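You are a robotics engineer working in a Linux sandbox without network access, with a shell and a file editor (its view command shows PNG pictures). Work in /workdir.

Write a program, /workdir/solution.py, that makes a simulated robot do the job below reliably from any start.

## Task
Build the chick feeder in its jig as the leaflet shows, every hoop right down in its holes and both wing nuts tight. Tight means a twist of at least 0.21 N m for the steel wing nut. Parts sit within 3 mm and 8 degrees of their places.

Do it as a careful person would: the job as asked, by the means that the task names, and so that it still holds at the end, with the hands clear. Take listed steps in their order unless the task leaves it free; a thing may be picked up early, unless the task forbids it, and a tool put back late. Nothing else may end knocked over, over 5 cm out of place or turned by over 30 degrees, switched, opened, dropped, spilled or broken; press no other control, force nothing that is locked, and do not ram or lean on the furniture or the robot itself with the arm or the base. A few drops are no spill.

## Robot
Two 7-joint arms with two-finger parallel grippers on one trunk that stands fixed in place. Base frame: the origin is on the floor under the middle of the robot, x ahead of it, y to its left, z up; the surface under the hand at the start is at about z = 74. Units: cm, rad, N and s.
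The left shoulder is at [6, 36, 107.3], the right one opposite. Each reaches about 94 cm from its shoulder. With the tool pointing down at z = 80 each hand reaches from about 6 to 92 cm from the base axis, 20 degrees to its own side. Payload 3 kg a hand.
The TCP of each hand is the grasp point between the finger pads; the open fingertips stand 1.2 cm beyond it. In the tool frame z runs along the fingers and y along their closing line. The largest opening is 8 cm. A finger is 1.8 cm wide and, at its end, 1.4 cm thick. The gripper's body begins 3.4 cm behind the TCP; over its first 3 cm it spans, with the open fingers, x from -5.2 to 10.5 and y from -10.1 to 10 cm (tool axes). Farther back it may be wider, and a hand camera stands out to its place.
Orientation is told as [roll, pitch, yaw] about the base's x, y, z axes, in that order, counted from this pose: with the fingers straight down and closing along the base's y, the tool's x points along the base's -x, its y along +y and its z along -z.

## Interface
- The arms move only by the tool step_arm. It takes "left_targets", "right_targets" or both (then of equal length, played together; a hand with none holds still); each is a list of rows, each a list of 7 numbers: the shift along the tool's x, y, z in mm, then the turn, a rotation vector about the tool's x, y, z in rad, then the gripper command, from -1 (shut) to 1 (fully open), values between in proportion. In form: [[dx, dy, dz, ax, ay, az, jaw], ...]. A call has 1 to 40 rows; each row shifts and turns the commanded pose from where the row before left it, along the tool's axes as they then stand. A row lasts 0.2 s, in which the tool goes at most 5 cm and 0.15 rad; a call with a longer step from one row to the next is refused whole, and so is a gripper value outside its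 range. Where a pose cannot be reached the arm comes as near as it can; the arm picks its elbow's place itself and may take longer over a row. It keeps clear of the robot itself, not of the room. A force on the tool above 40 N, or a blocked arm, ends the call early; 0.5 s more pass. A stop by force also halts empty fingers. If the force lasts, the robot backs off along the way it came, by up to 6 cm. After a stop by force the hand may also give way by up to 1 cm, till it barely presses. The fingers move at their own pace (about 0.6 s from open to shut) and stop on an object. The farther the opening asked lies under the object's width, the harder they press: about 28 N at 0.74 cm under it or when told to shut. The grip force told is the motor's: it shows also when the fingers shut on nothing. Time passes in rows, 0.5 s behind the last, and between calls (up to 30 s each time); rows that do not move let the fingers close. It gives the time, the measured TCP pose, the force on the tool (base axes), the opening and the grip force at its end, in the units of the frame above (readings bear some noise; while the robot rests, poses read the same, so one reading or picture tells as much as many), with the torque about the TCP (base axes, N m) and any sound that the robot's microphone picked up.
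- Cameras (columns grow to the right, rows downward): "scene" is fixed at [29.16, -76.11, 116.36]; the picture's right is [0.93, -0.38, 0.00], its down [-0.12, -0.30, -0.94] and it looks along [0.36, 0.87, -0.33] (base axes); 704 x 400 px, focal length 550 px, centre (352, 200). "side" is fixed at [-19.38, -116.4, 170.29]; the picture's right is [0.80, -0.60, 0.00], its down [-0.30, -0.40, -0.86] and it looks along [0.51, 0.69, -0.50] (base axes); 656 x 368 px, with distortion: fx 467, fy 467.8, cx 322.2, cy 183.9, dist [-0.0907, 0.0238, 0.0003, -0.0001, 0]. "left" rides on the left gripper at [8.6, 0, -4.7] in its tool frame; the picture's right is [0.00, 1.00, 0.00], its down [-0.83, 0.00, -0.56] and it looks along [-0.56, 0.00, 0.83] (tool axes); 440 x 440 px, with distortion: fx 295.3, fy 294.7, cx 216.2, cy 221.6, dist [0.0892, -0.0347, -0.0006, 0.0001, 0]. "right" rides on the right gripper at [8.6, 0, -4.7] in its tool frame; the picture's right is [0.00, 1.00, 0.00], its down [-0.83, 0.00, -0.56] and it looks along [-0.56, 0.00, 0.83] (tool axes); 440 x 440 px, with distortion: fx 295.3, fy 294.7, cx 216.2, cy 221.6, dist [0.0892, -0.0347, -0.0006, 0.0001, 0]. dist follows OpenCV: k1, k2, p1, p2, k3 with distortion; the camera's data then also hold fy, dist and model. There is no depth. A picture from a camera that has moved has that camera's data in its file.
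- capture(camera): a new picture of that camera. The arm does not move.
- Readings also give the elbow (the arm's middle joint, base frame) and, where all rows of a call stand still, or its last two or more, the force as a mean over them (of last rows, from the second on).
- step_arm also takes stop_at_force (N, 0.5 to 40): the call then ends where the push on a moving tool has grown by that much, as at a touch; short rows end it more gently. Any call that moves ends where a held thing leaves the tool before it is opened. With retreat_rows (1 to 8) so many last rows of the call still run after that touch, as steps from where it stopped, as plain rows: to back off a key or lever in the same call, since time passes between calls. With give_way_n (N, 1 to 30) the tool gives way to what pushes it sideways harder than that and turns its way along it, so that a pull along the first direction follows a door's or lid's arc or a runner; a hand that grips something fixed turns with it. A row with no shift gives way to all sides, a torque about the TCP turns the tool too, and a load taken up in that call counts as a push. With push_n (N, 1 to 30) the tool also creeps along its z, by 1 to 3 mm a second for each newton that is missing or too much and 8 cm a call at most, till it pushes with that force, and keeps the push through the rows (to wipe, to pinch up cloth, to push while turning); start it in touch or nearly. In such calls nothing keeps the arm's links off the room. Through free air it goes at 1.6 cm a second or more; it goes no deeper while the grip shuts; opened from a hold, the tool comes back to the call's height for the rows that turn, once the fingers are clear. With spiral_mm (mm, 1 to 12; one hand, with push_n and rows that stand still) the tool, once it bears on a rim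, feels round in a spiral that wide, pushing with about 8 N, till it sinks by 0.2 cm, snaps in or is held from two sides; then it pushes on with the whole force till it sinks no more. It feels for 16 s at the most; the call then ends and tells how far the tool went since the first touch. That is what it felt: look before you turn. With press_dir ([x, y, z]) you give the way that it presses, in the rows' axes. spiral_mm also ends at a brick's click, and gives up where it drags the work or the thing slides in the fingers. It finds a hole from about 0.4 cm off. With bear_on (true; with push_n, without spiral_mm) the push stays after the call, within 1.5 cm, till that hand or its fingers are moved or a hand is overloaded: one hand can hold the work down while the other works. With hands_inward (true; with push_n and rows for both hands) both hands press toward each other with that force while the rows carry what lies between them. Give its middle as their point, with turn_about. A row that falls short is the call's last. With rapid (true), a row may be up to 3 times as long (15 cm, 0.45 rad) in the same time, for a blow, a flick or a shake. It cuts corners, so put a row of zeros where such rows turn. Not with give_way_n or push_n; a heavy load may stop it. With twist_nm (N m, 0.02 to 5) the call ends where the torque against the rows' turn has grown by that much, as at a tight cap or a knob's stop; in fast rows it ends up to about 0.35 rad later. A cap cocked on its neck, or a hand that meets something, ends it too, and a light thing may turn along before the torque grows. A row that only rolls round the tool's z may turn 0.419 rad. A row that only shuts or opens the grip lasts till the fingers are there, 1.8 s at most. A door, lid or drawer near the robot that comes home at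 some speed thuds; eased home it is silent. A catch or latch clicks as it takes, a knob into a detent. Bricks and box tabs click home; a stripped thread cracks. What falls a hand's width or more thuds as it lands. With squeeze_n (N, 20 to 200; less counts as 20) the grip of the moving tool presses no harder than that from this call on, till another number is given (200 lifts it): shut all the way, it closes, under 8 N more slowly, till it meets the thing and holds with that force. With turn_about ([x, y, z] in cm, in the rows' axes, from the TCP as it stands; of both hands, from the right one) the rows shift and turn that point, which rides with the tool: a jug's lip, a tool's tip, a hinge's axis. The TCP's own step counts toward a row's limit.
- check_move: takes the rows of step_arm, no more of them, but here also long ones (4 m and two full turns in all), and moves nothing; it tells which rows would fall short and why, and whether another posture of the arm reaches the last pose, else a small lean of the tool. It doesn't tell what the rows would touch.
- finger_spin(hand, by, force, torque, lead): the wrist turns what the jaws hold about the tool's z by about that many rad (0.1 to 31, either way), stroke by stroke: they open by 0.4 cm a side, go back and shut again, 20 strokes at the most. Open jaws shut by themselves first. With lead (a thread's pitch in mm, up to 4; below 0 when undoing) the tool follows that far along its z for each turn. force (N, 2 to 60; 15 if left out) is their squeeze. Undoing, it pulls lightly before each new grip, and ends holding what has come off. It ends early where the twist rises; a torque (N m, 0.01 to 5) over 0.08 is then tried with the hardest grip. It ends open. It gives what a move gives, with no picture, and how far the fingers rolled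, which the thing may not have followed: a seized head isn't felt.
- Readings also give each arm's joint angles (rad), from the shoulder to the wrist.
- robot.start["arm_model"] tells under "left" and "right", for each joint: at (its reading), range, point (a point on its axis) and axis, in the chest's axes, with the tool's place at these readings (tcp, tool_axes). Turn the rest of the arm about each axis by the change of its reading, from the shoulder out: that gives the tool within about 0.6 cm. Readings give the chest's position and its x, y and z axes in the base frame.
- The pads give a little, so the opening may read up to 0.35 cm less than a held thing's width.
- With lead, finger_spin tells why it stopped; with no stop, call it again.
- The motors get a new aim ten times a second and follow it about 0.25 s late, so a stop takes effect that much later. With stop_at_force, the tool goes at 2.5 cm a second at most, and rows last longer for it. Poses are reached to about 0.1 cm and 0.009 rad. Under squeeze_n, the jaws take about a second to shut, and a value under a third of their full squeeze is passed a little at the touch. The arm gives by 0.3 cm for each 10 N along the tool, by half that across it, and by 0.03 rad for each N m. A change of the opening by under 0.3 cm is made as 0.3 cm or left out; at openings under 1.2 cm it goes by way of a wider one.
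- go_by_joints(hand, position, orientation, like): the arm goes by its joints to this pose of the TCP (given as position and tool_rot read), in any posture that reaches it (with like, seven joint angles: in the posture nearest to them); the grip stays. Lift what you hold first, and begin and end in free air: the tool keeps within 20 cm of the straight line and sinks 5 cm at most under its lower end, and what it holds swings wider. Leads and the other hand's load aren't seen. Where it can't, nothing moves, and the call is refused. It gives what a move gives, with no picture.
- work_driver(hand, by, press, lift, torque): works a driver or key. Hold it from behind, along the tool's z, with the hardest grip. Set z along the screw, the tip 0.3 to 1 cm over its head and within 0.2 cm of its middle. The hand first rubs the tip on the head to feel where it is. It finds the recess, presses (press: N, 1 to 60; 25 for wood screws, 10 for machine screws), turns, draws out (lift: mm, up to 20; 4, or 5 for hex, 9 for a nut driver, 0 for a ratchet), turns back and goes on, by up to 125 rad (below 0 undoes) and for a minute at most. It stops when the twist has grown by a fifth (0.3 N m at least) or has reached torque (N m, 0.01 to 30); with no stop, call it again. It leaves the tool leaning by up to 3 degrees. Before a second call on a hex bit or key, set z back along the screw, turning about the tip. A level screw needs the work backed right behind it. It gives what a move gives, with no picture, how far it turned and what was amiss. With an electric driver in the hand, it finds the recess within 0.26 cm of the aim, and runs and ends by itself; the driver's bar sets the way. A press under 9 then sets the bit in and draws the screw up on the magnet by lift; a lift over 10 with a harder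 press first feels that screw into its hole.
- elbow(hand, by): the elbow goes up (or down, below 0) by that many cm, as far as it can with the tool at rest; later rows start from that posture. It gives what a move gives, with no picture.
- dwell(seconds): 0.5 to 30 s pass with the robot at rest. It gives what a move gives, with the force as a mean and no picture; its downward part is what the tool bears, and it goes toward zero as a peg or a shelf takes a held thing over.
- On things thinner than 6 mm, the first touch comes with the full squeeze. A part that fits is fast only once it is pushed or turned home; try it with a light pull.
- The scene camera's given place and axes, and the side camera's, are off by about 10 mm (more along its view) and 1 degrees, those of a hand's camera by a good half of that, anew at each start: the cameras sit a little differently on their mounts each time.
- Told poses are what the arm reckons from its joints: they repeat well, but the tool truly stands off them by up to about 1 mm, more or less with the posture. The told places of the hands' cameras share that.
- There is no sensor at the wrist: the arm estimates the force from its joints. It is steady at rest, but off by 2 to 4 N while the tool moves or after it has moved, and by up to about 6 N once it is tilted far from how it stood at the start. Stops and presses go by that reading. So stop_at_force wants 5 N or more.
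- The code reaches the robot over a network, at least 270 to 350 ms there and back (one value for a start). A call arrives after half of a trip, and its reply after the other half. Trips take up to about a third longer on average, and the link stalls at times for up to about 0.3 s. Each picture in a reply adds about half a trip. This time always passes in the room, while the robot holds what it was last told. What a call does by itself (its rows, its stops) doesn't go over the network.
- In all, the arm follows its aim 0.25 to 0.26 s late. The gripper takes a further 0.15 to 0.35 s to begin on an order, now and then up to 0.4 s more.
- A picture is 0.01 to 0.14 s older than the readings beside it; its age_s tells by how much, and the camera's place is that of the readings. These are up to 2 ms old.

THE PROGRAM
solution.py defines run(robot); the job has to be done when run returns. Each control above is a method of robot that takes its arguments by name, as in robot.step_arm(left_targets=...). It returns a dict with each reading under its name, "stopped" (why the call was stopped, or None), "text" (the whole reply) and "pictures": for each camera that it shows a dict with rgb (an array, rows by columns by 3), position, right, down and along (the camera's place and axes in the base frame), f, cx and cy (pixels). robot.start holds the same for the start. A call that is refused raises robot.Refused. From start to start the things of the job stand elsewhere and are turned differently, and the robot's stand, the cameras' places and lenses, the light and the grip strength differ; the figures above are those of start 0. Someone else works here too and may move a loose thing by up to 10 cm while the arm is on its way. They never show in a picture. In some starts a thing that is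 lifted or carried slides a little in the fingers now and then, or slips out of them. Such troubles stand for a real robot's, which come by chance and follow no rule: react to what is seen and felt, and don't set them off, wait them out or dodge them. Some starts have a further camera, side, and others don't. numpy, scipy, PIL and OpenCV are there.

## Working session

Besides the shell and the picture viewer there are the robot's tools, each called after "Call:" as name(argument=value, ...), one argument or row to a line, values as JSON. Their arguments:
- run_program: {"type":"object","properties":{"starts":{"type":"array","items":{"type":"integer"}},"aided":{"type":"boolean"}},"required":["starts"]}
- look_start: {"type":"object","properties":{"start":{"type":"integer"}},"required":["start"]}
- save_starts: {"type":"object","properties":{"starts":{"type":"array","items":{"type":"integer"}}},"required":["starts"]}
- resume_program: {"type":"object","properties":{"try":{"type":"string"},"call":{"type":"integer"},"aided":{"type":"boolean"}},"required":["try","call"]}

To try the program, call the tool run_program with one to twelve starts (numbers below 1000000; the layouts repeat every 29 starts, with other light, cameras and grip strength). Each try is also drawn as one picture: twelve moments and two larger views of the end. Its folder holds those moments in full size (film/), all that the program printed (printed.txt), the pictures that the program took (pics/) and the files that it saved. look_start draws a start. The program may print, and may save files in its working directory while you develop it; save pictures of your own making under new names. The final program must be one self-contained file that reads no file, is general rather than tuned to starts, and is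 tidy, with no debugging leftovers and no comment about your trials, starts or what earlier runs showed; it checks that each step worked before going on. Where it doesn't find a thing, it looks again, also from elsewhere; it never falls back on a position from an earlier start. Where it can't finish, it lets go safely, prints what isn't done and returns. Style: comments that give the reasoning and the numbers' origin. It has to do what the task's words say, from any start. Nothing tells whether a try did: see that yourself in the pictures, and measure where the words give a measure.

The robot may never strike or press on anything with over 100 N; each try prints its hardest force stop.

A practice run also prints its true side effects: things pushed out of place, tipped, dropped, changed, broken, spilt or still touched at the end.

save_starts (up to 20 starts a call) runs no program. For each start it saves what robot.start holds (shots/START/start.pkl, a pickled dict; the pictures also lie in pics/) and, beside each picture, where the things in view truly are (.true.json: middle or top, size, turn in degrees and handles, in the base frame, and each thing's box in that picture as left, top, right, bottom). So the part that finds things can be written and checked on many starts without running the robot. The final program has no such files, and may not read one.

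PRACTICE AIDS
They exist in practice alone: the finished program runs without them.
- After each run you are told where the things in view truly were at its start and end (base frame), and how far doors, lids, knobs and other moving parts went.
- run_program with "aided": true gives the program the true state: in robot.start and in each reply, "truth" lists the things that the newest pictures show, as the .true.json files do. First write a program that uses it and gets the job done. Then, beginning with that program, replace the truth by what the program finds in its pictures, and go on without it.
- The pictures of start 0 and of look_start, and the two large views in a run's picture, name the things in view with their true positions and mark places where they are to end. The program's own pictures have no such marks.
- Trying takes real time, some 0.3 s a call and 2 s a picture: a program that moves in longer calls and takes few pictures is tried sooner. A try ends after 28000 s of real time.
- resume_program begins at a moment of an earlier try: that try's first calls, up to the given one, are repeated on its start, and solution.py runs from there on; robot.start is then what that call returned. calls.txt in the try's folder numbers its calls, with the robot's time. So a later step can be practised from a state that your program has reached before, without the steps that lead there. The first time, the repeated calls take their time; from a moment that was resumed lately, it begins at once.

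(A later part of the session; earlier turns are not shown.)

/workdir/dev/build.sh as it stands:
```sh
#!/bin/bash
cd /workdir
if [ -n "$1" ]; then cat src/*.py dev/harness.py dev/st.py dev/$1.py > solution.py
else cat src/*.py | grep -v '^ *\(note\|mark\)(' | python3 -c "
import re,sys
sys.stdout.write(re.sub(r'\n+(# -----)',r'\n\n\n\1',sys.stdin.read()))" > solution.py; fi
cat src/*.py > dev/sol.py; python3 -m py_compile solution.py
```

Call:
run_program(
  starts=[184,185,186,187,188,189,190,191,192,193,194,195],
  aided=false,
)

```text
start 184: the program ran to its end; ended at 2056 s after 1047 calls; force stops 0; side effects: none; picture: runs/043_start184/film.png
truly, at the start (base frame, cm): trough partition middle [61.5, 39.0, 77.2], turned -110.0 degrees; trough partition middle [60.1, 35.2, 77.2], turned -110.0 degrees; wire hoop middle [73.3, 24.4, 77.5], turned -84.0 degrees; wire hoop middle [73.6, 21.1, 77.5], turned -84.0 degrees; wire hoop middle [74.0, 18.0, 77.5], turned -84.0 degrees; wire hoop middle [74.3, 14.8, 77.5], turned -84.0 degrees; wire hoop middle [74.7, 11.6, 77.5], turned -84.0 degrees; wire hoop middle [75.0, 8.5, 77.5], turned -84.0 degrees; wire hoop middle [75.3, 5.2, 77.5], turned -84.0 degrees; wire hoop middle [75.7, 2.2, 77.5], turned -84.0 degrees; fork bracket middle [61.7, -26.3, 80.2], turned 116.0 degrees; fork bracket middle [73.2, -21.8, 80.2], turned -22.0 degrees; red spinner bar middle [40.4, -7.3, 74.8], turned 88.0 degrees; steel wing nut middle [77.8, -5.5, 74.7], turned 26.0 degrees; steel wing nut middle [75.8, -13.7, 74.7], turned -70.0 degrees; feeder trough middle [59.0, 3.0, 77.3], turned -90.0 degrees
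truly, at the end (base frame, cm): trough partition middle [59.1, -2.5, 78.1], turned -90.0 degrees; trough partition middle [59.0, 8.7, 78.1], turned -90.0 degrees; wire hoop middle [59.0, 12.8, 80.9], turned -90.0 degrees; wire hoop middle [59.0, 10.0, 80.9], turned -90.0 degrees; wire hoop middle [59.0, 7.2, 80.9], turned -90.0 degrees; wire hoop middle [59.0, 4.4, 80.9], turned -90.0 degrees; wire hoop middle [59.1, 1.6, 80.9], turned -90.0 degrees; wire hoop middle [59.2, -1.2, 80.9], turned -90.0 degrees; wire hoop middle [59.1, -4.0, 80.9], turned -90.0 degrees; wire hoop middle [59.1, -6.8, 80.9], turned -90.0 degrees; fork bracket middle [59.0, 18.4, 81.7], turned 91.0 degrees; fork bracket middle [59.1, -12.3, 81.7], turned -88.0 degrees; red spinner bar middle [59.0, 3.0, 86.5], turned 90.0 degrees; steel wing nut middle [59.1, 19.7, 76.7], turned -49.0 degrees; steel wing nut middle [59.1, -13.5, 76.7], turned 126.0 degrees; partition block middle [60.8, 37.0, 75.0], turned -109.0 degrees
the chick feeder is built

start 185: the program ran to its end; ended at 1898 s after 1004 calls; force stops 0; side effects: none; picture: runs/043_start185/film.png
truly, at the start (base frame, cm): trough partition middle [54.2, 24.6, 77.2], turned -93.0 degrees; trough partition middle [53.9, 20.6, 77.2], turned -93.0 degrees; wire hoop middle [72.7, 15.3, 77.5], turned -83.0 degrees; wire hoop middle [73.1, 12.0, 77.5], turned -83.0 degrees; wire hoop middle [73.5, 8.9, 77.5], turned -83.0 degrees; wire hoop middle [73.9, 5.7, 77.5], turned -83.0 degrees; wire hoop middle [74.2, 2.5, 77.5], turned -83.0 degrees; wire hoop middle [74.6, -0.6, 77.5], turned -83.0 degrees; wire hoop middle [75.0, -3.8, 77.5], turned -83.0 degrees; wire hoop middle [75.4, -6.9, 77.5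], turned -83.0 degrees; fork bracket middle [63.2, -38.9, 80.2], turned -80.0 degrees; fork bracket middle [51.4, -45.2, 80.2], turned -151.0 degrees; red spinner bar middle [79.4, -30.7, 74.8], turned -86.0 degrees; steel wing nut middle [72.1, -14.5, 74.7], turned 76.0 degrees; steel wing nut middle [71.0, -36.5, 74.7], turned 93.0 degrees; feeder trough middle [59.0, -12.0, 77.3], turned -90.0 degrees
truly, at the end (base frame, cm): trough partition middle [59.2, -6.3, 78.1], turned -90.0 degrees; trough partition middle [59.1, -17.5, 78.1], turned -90.0 degrees; wire hoop middle [59.0, -2.2, 80.9], turned -90.0 degrees; wire hoop middle [59.0, -5.1, 80.9], turned -90.0 degrees; wire hoop middle [59.1, -7.8, 80.9], turned -90.0 degrees; wire hoop middle [59.1, -10.6, 80.9], turned -90.0 degrees; wire hoop middle [59.1, -13.4, 80.9], turned -90.0 degrees; wire hoop middle [59.1, -16.2, 80.9], turned -90.0 degrees; wire hoop middle [59.0, -19.0, 80.9], turned -90.0 degrees; wire hoop middle [59.1, -21.9, 80.9], turned -90.0 degrees; fork bracket middle [59.1, -27.2, 81.7], turned -89.0 degrees; fork bracket middle [59.2, 3.4, 81.7], turned 92.0 degrees; red spinner bar middle [59.1, -11.9, 86.5], turned -91.0 degrees; steel wing nut middle [59.1, 4.7, 76.7], turned -53.0 degrees; steel wing nut middle [59.1, -28.5, 76.7], turned -55.0 degrees; partition block middle [54.1, 22.6, 75.0], turned -93.0 degrees
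the chick feeder is built

start 186: the program ran to its end; ended at 2304 s after 1154 calls; force stops 0; side effects: none; picture: runs/043_start186/film.png
truly, at the start (base frame, cm): trough partition middle [57.1, 25.6, 77.2], turned -126.0 degrees; trough partition middle [54.7, 22.4, 77.2], turned -126.0 degrees; wire hoop middle [72.1, 21.0, 77.5], turned -79.0 degrees; wire hoop middle [72.7, 17.8, 77.5], turned -79.0 degrees; wire hoop middle [73.3, 14.6, 77.5], turned -79.0 degrees; wire hoop middle [73.8, 11.5, 77.5], turned -79.0 degrees; wire hoop middle [74.4, 8.3, 77.5], turned -79.0 degrees; wire hoop middle [75.0, 5.3, 77.5], turned -79.0 degrees; wire hoop middle [75.6, 2.0, 77.5], turned -79.0 degrees; wire hoop middle [76.2, -1.0, 77.5], turned -79.0 degrees; fork bracket middle [48.7, -18.2, 80.2], turned 134.0 degrees; fork bracket middle [54.5, -35.4, 80.2], turned -39.0 degrees; red spinner bar middle [79.3, -19.3, 74.8], turned -99.0 degrees; steel wing nut middle [68.2, -19.3, 74.7], turned -102.0 degrees; steel wing nut middle [72.8, -17.5, 74.7], turned -98.0 degrees; feeder trough middle [59.0, -7.0, 77.3], turned -90.0 degrees
truly, at the end (base frame, cm): trough partition middle [59.2, -12.5, 78.1], turned -90.0 degrees; trough partition middle [59.1, -1.3, 78.1], turned -90.0 degrees; wire hoop middle [59.0, 2.7, 80.9], turned -90.0 degrees; wire hoop middle [59.0, -0.1, 80.9], turned -90.0 degrees; wire hoop middle [59.1, -2.8, 80.9], turned -90.0 degrees; wire hoop middle [59.2, -5.6, 80.9], turned -90.0 degrees; wire hoop middle [59.1, -8.5, 80.9], turned -90.0 degrees; wire hoop middle [59.1, -11.2, 80.9], turned -90.0 degrees; wire hoop middle [59.2, -14.1, 80.9], turned -90.0 degrees; wire hoop middle [59.1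, -16.8, 80.9], turned -90.0 degrees; fork bracket middle [59.0, 8.3, 81.7], turned 90.0 degrees; fork bracket middle [59.1, -22.2, 81.7], turned -89.0 degrees; red spinner bar middle [59.0, -6.9, 86.5], turned -90.0 degrees; steel wing nut middle [59.1, -23.5, 76.7], turned 119.0 degrees; steel wing nut middle [59.1, 9.7, 76.7], turned -64.0 degrees; partition block middle [55.9, 23.9, 75.0], turned -126.0 degrees
the nut is not where it was: looking again
the chick feeder is built

start 187: the program ran to its end; ended at 2118 s after 1141 calls; force stops 0; side effects: none; picture: runs/043_start187/film.png
truly, at the start (base frame, cm): trough partition middle [48.2, 19.5, 77.2], turned -111.0 degrees; trough partition middle [46.8, 15.8, 77.2], turned -111.0 degrees; wire hoop middle [77.1, 28.4, 77.5], turned -93.0 degrees; wire hoop middle [76.9, 25.1, 77.5], turned -93.0 degrees; wire hoop middle [76.8, 21.9, 77.5], turned -93.0 degrees; wire hoop middle [76.6, 18.7, 77.5], turned -93.0 degrees; wire hoop middle [76.5, 15.5, 77.5], turned -93.0 degrees; wire hoop middle [76.3, 12.4, 77.5], turned -93.0 degrees; wire hoop middle [76.2, 9.1, 77.5], turned -93.0 degrees; wire hoop middle [76.0, 6.0, 77.5], turned -93.0 degrees; fork bracket middle [69.3, -19.7, 80.2], turned 42.0 degrees; fork bracket middle [46.5, -19.9, 80.2], turned 66.0 degrees; red spinner bar middle [77.2, -21.1, 74.8], turned -91.0 degrees; steel wing nut middle [69.8, -11.5, 74.7], turned -112.0 degrees; steel wing nut middle [61.8, -25.8, 74.7], turned 178.0 degrees; partition block middle [47.5, 17.7, 75.0], turned -111.0 degrees
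truly, at the end (base frame, cm): trough partition middle [59.1, 3.7, 78.1], turned -90.0 degrees; trough partition middle [59.1, -7.5, 78.1], turned -90.0 degrees; wire hoop middle [59.1, 8.0, 80.9], turned -90.0 degrees; wire hoop middle [59.1, 5.2, 80.9], turned -90.0 degrees; wire hoop middle [59.2, 2.4, 80.9], turned -90.0 degrees; wire hoop middle [59.1, -0.4, 80.9], turned -90.0 degrees; wire hoop middle [59.1, -3.2, 80.9], turned -90.0 degrees; wire hoop middle [59.1, -6.0, 80.9], turned -90.0 degrees; wire hoop middle [59.1, -8.8, 80.9], turned -90.0 degrees; wire hoop middle [59.2, -11.6, 80.9], turned -90.0 degrees; fork bracket middle [59.1, -17.3, 81.7], turned -89.0 degrees; fork bracket middle [59.1, 13.5, 81.7], turned 90.0 degrees; red spinner bar middle [59.1, -2.0, 86.5], turned -90.0 degrees; steel wing nut middle [59.1, 14.7, 76.7], turned 136.0 degrees; steel wing nut middle [59.1, -18.5, 76.7], turned -43.0 degrees; partition block middle [47.5, 17.7, 75.0], turned -111.0 degrees
the nut was not between the jaws: looking again
the chick feeder is built

start 188: the program ran to its end; ended at 2143 s after 1060 calls; force stops 0; side effects: none; picture: runs/043_start188/film.png
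truly, at the start (base frame, cm): trough partition middle [69.4, 38.8, 77.2], turned -118.0 degrees; trough partition middle [67.6, 35.3, 77.2], turned -118.0 degrees; wire hoop middle [80.2, 29.5, 77.5], turned -88.0 degrees; wire hoop middle [80.3, 26.2, 77.5], turned -88.0 degrees; wire hoop middle [80.4, 23.0, 77.5], turned -88.0 degrees; wire hoop middle [80.5, 19.8, 77.5], turned -88.0 degrees; wire hoop middle [80.7, 16.7, 77.5], turned -88.0 degrees; wire hoop middle [80.8, 13.6, 77.5], turned -88.0 degrees; wire hoop middle [80.9, 10.3, 77.5], turned -88.0 degrees; wire hoop middle [81.0, 7.2, 77.5], turned -88.0 degrees; fork bracket middle [40.9, -8.1, 80.2], turned 174.0 degrees; fork bracket middle [70.3, -28.9, 80.2], turned -71.0 degrees; red spinner bar middle [76.8, -20.4, 74.8], turned 94.0 degrees; steel wing nut middle [83.1, -1.2, 74.7], turned 174.0 degrees; steel wing nut middle [71.7, -13.9, 74.7], turned 97.0 degrees; feeder trough middle [64.0, 3.0, 77.3], turned -90.0 degrees
truly, at the end (base frame, cm): trough partition middle [64.1, -2.5, 78.1], turned -90.0 degrees; trough partition middle [64.1, 8.7, 78.1], turned -90.0 degrees; wire hoop middle [64.0, 12.8, 80.9], turned -90.0 degrees; wire hoop middle [64.0, 9.9, 80.9], turned -90.0 degrees; wire hoop middle [64.0, 7.2, 80.9], turned -90.0 degrees; wire hoop middle [64.1, 4.4, 80.9], turned -90.0 degrees; wire hoop middle [64.1, 1.6, 80.9], turned -90.0 degrees; wire hoop middle [64.2, -1.2, 80.9], turned -90.0 degrees; wire hoop middle [64.1, -4.0, 80.9], turned -90.0 degrees; wire hoop middle [64.1, -6.8, 80.9], turned -90.0 degrees; fork bracket middle [64.1, 18.4, 81.7], turned 88.0 degrees; fork bracket middle [64.0, -12.2, 81.7], turned -90.0 degrees; red spinner bar middle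 [64.0, 3.0, 86.5], turned 90.0 degrees; steel wing nut middle [64.1, 19.7, 76.7], turned 117.0 degrees; steel wing nut middle [64.1, -13.5, 76.7], turned 119.0 degrees; partition block middle [68.6, 37.3, 75.0], turned -118.0 degrees
the nut slipped out of the jaws: looking again
the chick feeder is built

start 189: the program ran to its end; ended at 2045 s after 1030 calls; force stops 0; side effects: none; picture: runs/043_start189/film.png
truly, at the start (base frame, cm): trough partition middle [48.5, 25.4, 77.2], turned -91.0 degrees; trough partition middle [48.4, 21.4, 77.2], turned -91.0 degrees; wire hoop middle [77.3, 32.9, 77.5], turned -102.0 degrees; wire hoop middle [76.6, 29.6, 77.5], turned -102.0 degrees; wire hoop middle [75.9, 26.5, 77.5], turned -102.0 degrees; wire hoop middle [75.3, 23.4, 77.5], turned -102.0 degrees; wire hoop middle [74.6, 20.3, 77.5], turned -102.0 degrees; wire hoop middle [74.0, 17.2, 77.5], turned -102.0 degrees; wire hoop middle [73.3, 14.0, 77.5], turned -102.0 degrees; wire hoop middle [72.6, 11.0, 77.5], turned -102.0 degrees; fork bracket middle [46.1, -32.8, 80.2], turned -93.0 degrees; fork bracket middle [57.8, -29.6, 80.2], turned -163.0 degrees; red spinner bar middle [79.1, -10.2, 74.8], turned -97.0 degrees; steel wing nut middle [69.0, 2.9, 74.7], turned -76.0 degrees; steel wing nut middle [70.4, -12.5, 74.7], turned 11.0 degrees; partition block middle [48.5, 23.4, 75.0], turned -91.0 degrees
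truly, at the end (base frame, cm): trough partition middle [59.2, 8.7, 78.1], turned -90.0 degrees; trough partition middle [59.2, -2.5, 78.1], turned -90.0 degrees; wire hoop middle [59.0, 12.8, 80.9], turned -90.0 degrees; wire hoop middle [59.0, 10.0, 80.9], turned -90.0 degrees; wire hoop middle [59.0, 7.2, 80.9], turned -90.0 degrees; wire hoop middle [59.1, 4.4, 80.9], turned -90.0 degrees; wire hoop middle [59.1, 1.6, 80.9], turned -90.0 degrees; wire hoop middle [59.1, -1.2, 80.9], turned -90.0 degrees; wire hoop middle [59.2, -4.0, 80.9], turned -90.0 degrees; wire hoop middle [59.1, -6.8, 80.9], turned -90.0 degrees; fork bracket middle [59.0, -12.2, 81.7], turned -88.0 degrees; fork bracket middle [59.2, 18.4, 81.7], turned 93.0 degrees; red spinner bar middle [59.2, 3.1, 86.5], turned -91.0 degrees; steel wing nut middle [59.1, 19.7, 76.7], turned 128.0 degrees; steel wing nut middle [59.1, -13.5, 76.7], turned -50.0 degrees; partition block middle [48.5, 23.4, 75.0], turned -91.0 degrees
the chick feeder is built

start 190: the program ran to its end; ended at 2115 s after 1071 calls; force stops 0; side effects: none; picture: runs/043_start190/film.png
truly, at the start (base frame, cm): trough partition middle [58.5, 25.9, 77.2], turned -63.0 degrees; trough partition middle [60.3, 22.4, 77.2], turned -63.0 degrees; wire hoop middle [74.9, 14.9, 77.5], turned -94.0 degrees; wire hoop middle [74.6, 11.6, 77.5], turned -94.0 degrees; wire hoop middle [74.4, 8.4, 77.5], turned -94.0 degrees; wire hoop middle [74.2, 5.2, 77.5], turned -94.0 degrees; wire hoop middle [74.0, 2.0, 77.5], turned -94.0 degrees; wire hoop middle [73.7, -1.1, 77.5], turned -94.0 degrees; wire hoop middle [73.5, -4.4, 77.5], turned -94.0 degrees; wire hoop middle [73.3, -7.5, 77.5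], turned -94.0 degrees; fork bracket middle [56.5, -40.9, 80.2], turned 141.0 degrees; fork bracket middle [48.9, -24.6, 80.2], turned 172.0 degrees; red spinner bar middle [76.2, -26.4, 74.8], turned 94.0 degrees; steel wing nut middle [67.8, -16.3, 74.7], turned 38.0 degrees; steel wing nut middle [69.8, -21.4, 74.7], turned 101.0 degrees; feeder trough middle [59.0, -7.0, 77.3], turned -90.0 degrees
truly, at the end (base frame, cm): trough partition middle [59.1, -1.4, 78.1], turned -90.0 degrees; trough partition middle [59.1, -12.6, 78.1], turned -90.0 degrees; wire hoop middle [59.1, 2.7, 80.9], turned -90.0 degrees; wire hoop middle [59.1, -0.1, 80.9], turned -90.0 degrees; wire hoop middle [59.1, -2.9, 80.9], turned -90.0 degrees; wire hoop middle [59.1, -5.7, 80.9], turned -90.0 degrees; wire hoop middle [59.1, -8.5, 80.9], turned -90.0 degrees; wire hoop middle [59.1, -11.3, 80.9], turned -90.0 degrees; wire hoop middle [59.1, -14.1, 80.9], turned -90.0 degrees; wire hoop middle [59.0, -16.9, 80.9], turned -90.0 degrees; fork bracket middle [59.1, 8.5, 81.7], turned 91.0 degrees; fork bracket middle [59.0, -22.3, 81.7], turned -90.0 degrees; red spinner bar middle [59.0, -6.9, 86.5], turned -90.0 degrees; steel wing nut middle [59.1, 9.6, 76.7], turned 118.0 degrees; steel wing nut middle [59.0, -23.6, 76.7], turned 116.0 degrees; partition block middle [59.5, 24.2, 75.0], turned -64.0 degrees
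the nut was not between the jaws: looking again
the nut was not between the jaws: looking again
the chick feeder is built

start 191: the program ran to its end; ended at 1006 s after 509 calls; force stops 0; side effects: feeder post1 is still touched; picture: runs/043_start191/film.png
truly, at the start (base frame, cm): trough partition middle [55.4, 24.5, 77.2], turned -88.0 degrees; trough partition middle [55.6, 20.5, 77.2], turned -88.0 degrees; wire hoop middle [74.5, 20.1, 77.5], turned -97.0 degrees; wire hoop middle [74.1, 16.8, 77.5], turned -97.0 degrees; wire hoop middle [73.7, 13.6, 77.5], turned -97.0 degrees; wire hoop middle [73.3, 10.4, 77.5], turned -97.0 degrees; wire hoop middle [72.9, 7.3, 77.5], turned -97.0 degrees; wire hoop middle [72.5, 4.2, 77.5], turned -97.0 degrees; wire hoop middle [72.1, 0.9, 77.5], turned -97.0 degrees; wire hoop middle [71.7, -2.2, 77.5], turned -97.0 degrees; fork bracket middle [57.2, -35.2, 80.2], turned -85.0 degrees; fork bracket middle [63.8, -44.9, 80.2], turned -156.0 degrees; red spinner bar middle [42.4, -21.1, 74.8], turned 71.0 degrees; steel wing nut middle [75.3, -14.9, 74.7], turned -77.0 degrees; steel wing nut middle [69.7, -32.5, 74.7], turned 132.0 degrees; feeder trough middle [59.0, -7.0, 77.3], turned -90.0 degrees
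truly, at the end (base frame, cm): trough partition middle [58.9, -1.5, 78.1], turned -90.0 degrees; trough partition middle [58.9, -12.6, 78.1], turned -90.0 degrees; wire hoop middle [58.8, 2.5, 80.9], turned -90.0 degrees; wire hoop middle [58.9, 0.2, 80.9], turned -90.0 degrees; wire hoop middle [58.8, -2.6, 80.9], turned -90.0 degrees; wire hoop middle [58.9, -5.4, 80.9], turned -90.0 degrees; wire hoop middle [59.0, -8.2, 80.9], turned -90.0 degrees; wire hoop middle [58.9, -11.0, 80.9], turned -90.0 degrees; wire hoop middle [59.0, -13.8, 80.9], turned -90.0 degrees; wire hoop middle [58.9, -16.5, 80.9], turned -90.0 degrees; fork bracket middle [57.2, -35.2, 80.2], turned -85.0 degrees; fork bracket middle [56.0, 34.2, 92.2], turned -120.0 degrees; red spinner bar middle [42.4, -21.1, 74.8], turned 71.0 degrees; steel wing nut middle [40.0, -6.2, 75.0], turned -1.0 degrees; steel wing nut middle [40.0, 7.1, 75.0], turned -89.0 degrees; partition block middle [55.5, 22.4, 75.0], turned -87.0 degrees
the hoop leaned against its neighbour: looking again
the bracket slipped out of the jaws: looking again
the left arm keeps its posture: it found no way there; nothing moved
the left arm is stuck: out of reach.  Not done: bracket 1, bracket 2, left wing nut, right wing nut, spinner bar
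the left arm keeps its posture: it found no way there; nothing moved
the left hand stays where it is: the left arm is stuck: out of reach

start 192: the program ran to its end; ended at 2132 s after 1088 calls; force stops 0; side effects: none; picture: runs/043_start192/film.png
truly, at the start (base frame, cm): trough partition middle [51.4, 26.5, 77.2], turned -103.0 degrees; trough partition middle [50.5, 22.6, 77.2], turned -103.0 degrees; wire hoop middle [75.7, 28.0, 77.5], turned -88.0 degrees; wire hoop middle [75.9, 24.6, 77.5], turned -88.0 degrees; wire hoop middle [76.0, 21.4, 77.5], turned -88.0 degrees; wire hoop middle [76.1, 18.3, 77.5], turned -88.0 degrees; wire hoop middle [76.2, 15.1, 77.5], turned -88.0 degrees; wire hoop middle [76.4, 12.0, 77.5], turned -88.0 degrees; wire hoop middle [76.5, 8.7, 77.5], turned -88.0 degrees; wire hoop middle [76.6, 5.6, 77.5], turned -88.0 degrees; fork bracket middle [45.5, -14.9, 80.2], turned 43.0 degrees; fork bracket middle [61.7, -29.9, 80.2], turned 83.0 degrees; red spinner bar middle [78.9, -23.6, 74.8], turned -86.0 degrees; steel wing nut middle [67.1, -10.3, 74.7], turned -78.0 degrees; steel wing nut middle [72.1, -3.6, 75.0], turned -75.0 degrees; feeder trough middle [59.0, -2.0, 77.3], turned -90.0 degrees
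truly, at the end (base frame, cm): trough partition middle [59.2, 3.7, 78.1], turned -90.0 degrees; trough partition middle [59.2, -7.4, 78.1], turned -90.0 degrees; wire hoop middle [59.1, 8.1, 80.9], turned -90.0 degrees; wire hoop middle [59.0, 5.0, 80.9], turned -90.0 degrees; wire hoop middle [59.0, 2.2, 80.9], turned -90.0 degrees; wire hoop middle [59.0, -0.6, 80.9], turned -90.0 degrees; wire hoop middle [59.1, -3.4, 80.9], turned -90.0 degrees; wire hoop middle [59.0, -6.2, 80.9], turned -90.0 degrees; wire hoop middle [59.1, -8.8, 80.9], turned -90.0 degrees; wire hoop middle [59.2, -11.5, 80.9], turned -90.0 degrees; fork bracket middle [59.0, -17.2, 81.7], turned -90.0 degrees; fork bracket middle [59.0, 13.4, 81.7], turned 90.0 degrees; red spinner bar middle [59.0, -1.8, 86.5], turned -90.0 degrees; steel wing nut middle [59.1, -18.5, 76.7], turned 127.0 degrees; steel wing nut middle [59.1, 14.7, 76.7], turned -55.0 degrees; partition block middle [50.9, 24.6, 75.0], turned -103.0 degrees
the nut is not where it seemed to be: looking again
the chick feeder is built

start 193: the program ran to its end; ended at 2034 s after 998 calls; force stops 0; side effects: none; picture: runs/043_start193/film.png
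truly, at the start (base frame, cm): trough partition middle [55.8, 31.9, 77.2], turned -106.0 degrees; trough partition middle [54.6, 28.1, 77.2], turned -106.0 degrees; wire hoop middle [75.8, 26.7, 77.5], turned -97.0 degrees; wire hoop middle [75.4, 23.4, 77.5], turned -97.0 degrees; wire hoop middle [75.0, 20.2, 77.5], turned -97.0 degrees; wire hoop middle [74.6, 17.0, 77.5], turned -97.0 degrees; wire hoop middle [74.2, 13.8, 77.5], turned -97.0 degrees; wire hoop middle [73.8, 10.8, 77.5], turned -97.0 degrees; wire hoop middle [73.4, 7.5, 77.5], turned -97.0 degrees; wire hoop middle [73.1, 4.4, 77.5], turned -97.0 degrees; fork bracket middle [71.6, -24.3, 80.2], turned 28.0 degrees; fork bracket middle [47.0, -16.7, 80.2], turned 71.0 degrees; red spinner bar middle [78.0, -20.1, 74.8], turned -90.0 degrees; steel wing nut middle [68.3, -6.2, 74.7], turned 16.0 degrees; steel wing nut middle [72.2, -14.7, 74.7], turned -121.0 degrees; partition block middle [55.2, 30.0, 75.0], turned -106.0 degrees
truly, at the end (base frame, cm): trough partition middle [59.0, -7.7, 78.1], turned -90.0 degrees; trough partition middle [59.1, 3.5, 78.1], turned -90.0 degrees; wire hoop middle [59.0, 7.6, 80.9], turned -90.0 degrees; wire hoop middle [59.0, 4.8, 80.9], turned -90.0 degrees; wire hoop middle [59.0, 2.0, 80.9], turned -90.0 degrees; wire hoop middle [59.0, -0.8, 80.9], turned -90.0 degrees; wire hoop middle [59.1, -3.6, 80.9], turned -90.0 degrees; wire hoop middle [59.1, -6.4, 80.9], turned -90.0 degrees; wire hoop middle [59.0, -9.2, 80.9], turned -90.0 degrees; wire hoop middle [59.1, -12.0, 80.9], turned -90.0 degrees; fork bracket middle [59.0, -17.4, 81.7], turned -90.0 degrees; fork bracket middle [58.9, 13.2, 81.7], turned 88.0 degrees; red spinner bar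 middle [59.0, -2.1, 86.5], turned -90.0 degrees; steel wing nut middle [59.1, 14.5, 76.7], turned -71.0 degrees; steel wing nut middle [59.0, -18.7, 76.7], turned -66.0 degrees; partition block middle [55.3, 30.1, 75.0], turned -108.0 degrees
the chick feeder is built

start 194: the program ran to its end; ended at 2009 s after 1030 calls; force stops 0; side effects: none; picture: runs/043_start194/film.png
truly, at the start (base frame, cm): trough partition middle [53.7, 36.7, 77.2], turned -107.0 degrees; trough partition middle [52.5, 32.9, 77.2], turned -107.0 degrees; wire hoop middle [81.8, 28.7, 77.5], turned -98.0 degrees; wire hoop middle [81.4, 25.4, 77.5], turned -98.0 degrees; wire hoop middle [80.9, 22.2, 77.5], turned -98.0 degrees; wire hoop middle [80.5, 19.0, 77.5], turned -98.0 degrees; wire hoop middle [80.1, 15.9, 77.5], turned -98.0 degrees; wire hoop middle [79.7, 12.8, 77.5], turned -98.0 degrees; wire hoop middle [79.2, 9.5, 77.5], turned -98.0 degrees; wire hoop middle [78.8, 6.5, 77.5], turned -98.0 degrees; fork bracket middle [53.3, -9.6, 80.2], turned -146.0 degrees; fork bracket middle [50.7, -29.9, 80.2], turned 139.0 degrees; red spinner bar middle [82.6, -13.8, 74.8], turned -90.0 degrees; steel wing nut middle [73.4, -16.7, 74.7], turned -76.0 degrees; steel wing nut middle [72.0, -5.3, 74.7], turned -100.0 degrees; partition block middle [53.1, 34.8, 75.0], turned -107.0 degrees
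truly, at the end (base frame, cm): trough partition middle [64.1, -2.6, 78.1], turned -90.0 degrees; trough partition middle [64.0, 8.6, 78.1], turned -90.0 degrees; wire hoop middle [64.0, 12.9, 80.9], turned -90.0 degrees; wire hoop middle [64.0, 10.1, 80.9], turned -90.0 degrees; wire hoop middle [64.1, 7.1, 80.9], turned -90.0 degrees; wire hoop middle [64.1, 4.5, 80.9], turned -90.0 degrees; wire hoop middle [64.2, 1.8, 80.9], turned -90.0 degrees; wire hoop middle [64.2, -1.1, 80.9], turned -90.0 degrees; wire hoop middle [64.1, -3.8, 80.9], turned -90.0 degrees; wire hoop middle [64.2, -6.7, 80.9], turned -90.0 degrees; fork bracket middle [64.0, -12.3, 81.7], turned -89.0 degrees; fork bracket middle [64.0, 18.3, 81.7], turned 89.0 degrees; red spinner bar middle [63.9, 2.9, 86.5], turned -90.0 degrees; steel wing nut middle [64.1, 19.6, 76.7], turned -51.0 degrees; steel wing nut middle [64.1, -13.6, 76.7], turned 131.0 degrees; partition block middle [53.2, 34.9, 75.0], turned -107.0 degrees
the chick feeder is built

start 195: the program ran to its end; ended at 1880 s after 998 calls; force stops 0; side effects: none; picture: runs/043_start195/film.png
truly, at the start (base frame, cm): trough partition middle [58.3, 34.4, 77.2], turned -75.0 degrees; trough partition middle [59.3, 30.5, 77.2], turned -75.0 degrees; wire hoop middle [76.5, 30.8, 77.5], turned -87.0 degrees; wire hoop middle [76.7, 27.5, 77.5], turned -87.0 degrees; wire hoop middle [76.8, 24.3, 77.5], turned -87.0 degrees; wire hoop middle [77.0, 21.1, 77.5], turned -87.0 degrees; wire hoop middle [77.1, 17.9, 77.5], turned -87.0 degrees; wire hoop middle [77.3, 14.8, 77.5], turned -87.0 degrees; wire hoop middle [77.4, 11.5, 77.5], turned -87.0 degrees; wire hoop middle [77.6, 8.4, 77.5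], turned -87.0 degrees; fork bracket middle [65.3, -30.3, 80.2], turned -99.0 degrees; fork bracket middle [45.5, -30.4, 80.2], turned -155.0 degrees; red spinner bar middle [82.8, -15.8, 74.8], turned -90.0 degrees; steel wing nut middle [72.4, -17.1, 74.7], turned -60.0 degrees; steel wing nut middle [74.4, -27.7, 74.7], turned 98.0 degrees; feeder trough middle [64.0, -2.0, 77.3], turned -90.0 degrees
truly, at the end (base frame, cm): trough partition middle [64.0, 3.5, 78.1], turned -90.0 degrees; trough partition middle [64.1, -7.6, 78.1], turned -90.0 degrees; wire hoop middle [64.0, 7.6, 80.9], turned -90.0 degrees; wire hoop middle [64.0, 4.8, 80.9], turned -90.0 degrees; wire hoop middle [64.0, 2.0, 80.9], turned -90.0 degrees; wire hoop middle [64.0, -0.8, 80.9], turned -90.0 degrees; wire hoop middle [64.0, -3.6, 80.9], turned -90.0 degrees; wire hoop middle [64.1, -6.4, 80.9], turned -90.0 degrees; wire hoop middle [64.1, -9.1, 80.9], turned -90.0 degrees; wire hoop middle [64.0, -12.0, 80.9], turned -90.0 degrees; fork bracket middle [64.2, -17.3, 81.7], turned -90.0 degrees; fork bracket middle [63.9, 13.2, 81.7], turned 89.0 degrees; red spinner bar middle [64.0, -2.0, 86.5], turned -90.0 degrees; steel wing nut middle [64.1, 14.5, 76.7], turned -64.0 degrees; steel wing nut middle [64.1, -18.7, 76.7], turned -65.0 degrees; partition block middle [58.8, 32.5, 75.0], turned -74.0 degrees
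the nut is not where it seemed to be: looking again
the chick feeder is built
```

```bash
cd /workdir && cp solution.py dev/final_v1.py && cp -r src src_v9 && ls runs/043_start191 runs/043_start191/film && tail -32 runs/043_start191/calls.txt | cut -c1-220
```

```text
runs/043_start191:
calls.txt
film
film.png
pics
printed.txt
solution.py

runs/043_start191/film:
00_0s.png
01_41s.png
02_70s.png
03_116s.png
04_165s.png
05_216s.png
06_321s.png
07_401s.png
08_558s.png
09_765s.png
10_851s.png
11_1006s.png
476 907.0 s step_arm
477 907.5 s capture
478 911.2 s step_arm
479 911.6 s capture
480 917.1 s step_arm
481 917.5 s capture
482 929.9 s step_arm
483 930.4 s capture
484 933.9 s step_arm
485 934.2 s capture
486 939.5 s step_arm
487 939.9 s capture
488 961.2 s step_arm
489 961.7 s capture
490 966.5 s step_arm
491 973.3 s go_by_joints
492 977.2 s step_arm
493 977.7 s capture
494 979.0 s step_arm
495 981.9 s step_arm
496 983.3 s step_arm
497 984.8 s step_arm
498 986.2 s step_arm
499 986.6 s capture
500 988.9 s step_arm
501 990.8 s step_arm
502 997.5 s step_arm
503 998.6 s step_arm
504 1000.1 s step_arm
505 1003.2 s step_arm
506 1004.3 s step_arm
507 1005.9 s step_arm
```

View /workdir/runs/043_start191/film.png

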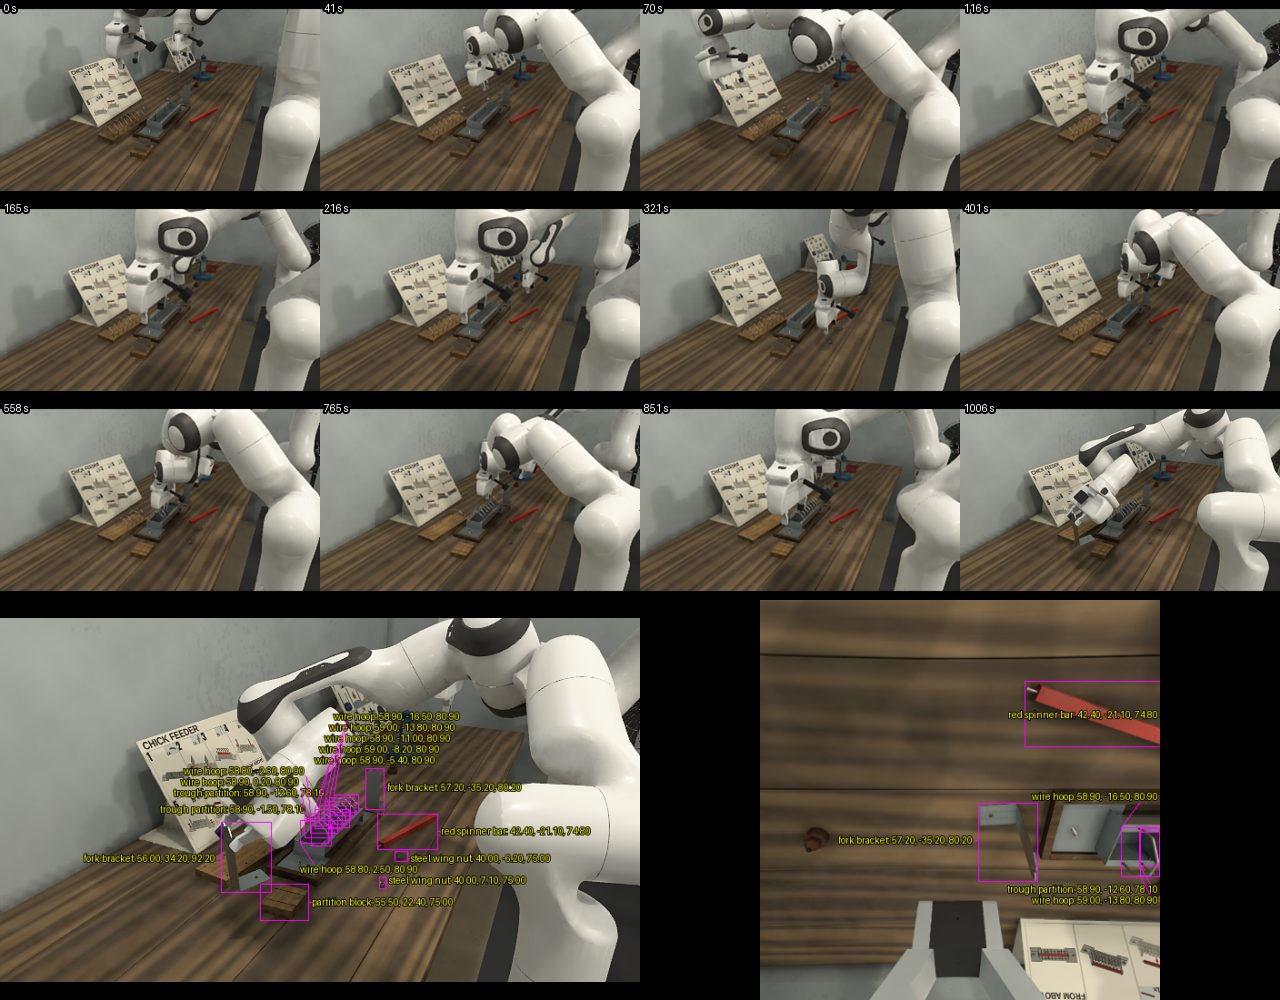

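```bash
cd /workdir && dev/build.sh e20 && ls runs/043_start191/pics | tail -5; cat runs/043_start191/pics/$(ls runs/043_start191/pics | grep json | tail -1) | tr -d ' \n' | cut -c1-400
```

```text
541_left.png
545_left.json
545_left.png
551_left.json
551_left.png
{"position":[58.86,11.9,84.82],"right":[0.9973,-0.044,0.0585],"down":[-0.0728,-0.5129,0.8554],"along":[-0.0077,-0.8572,-0.5148],"f":295.3,"cx":216.2,"cy":221.6,"fy":294.7,"dist":[0.0892,-0.0347,-0.0006,0.0001,0],"model":"radial","age_s":0.026}
```

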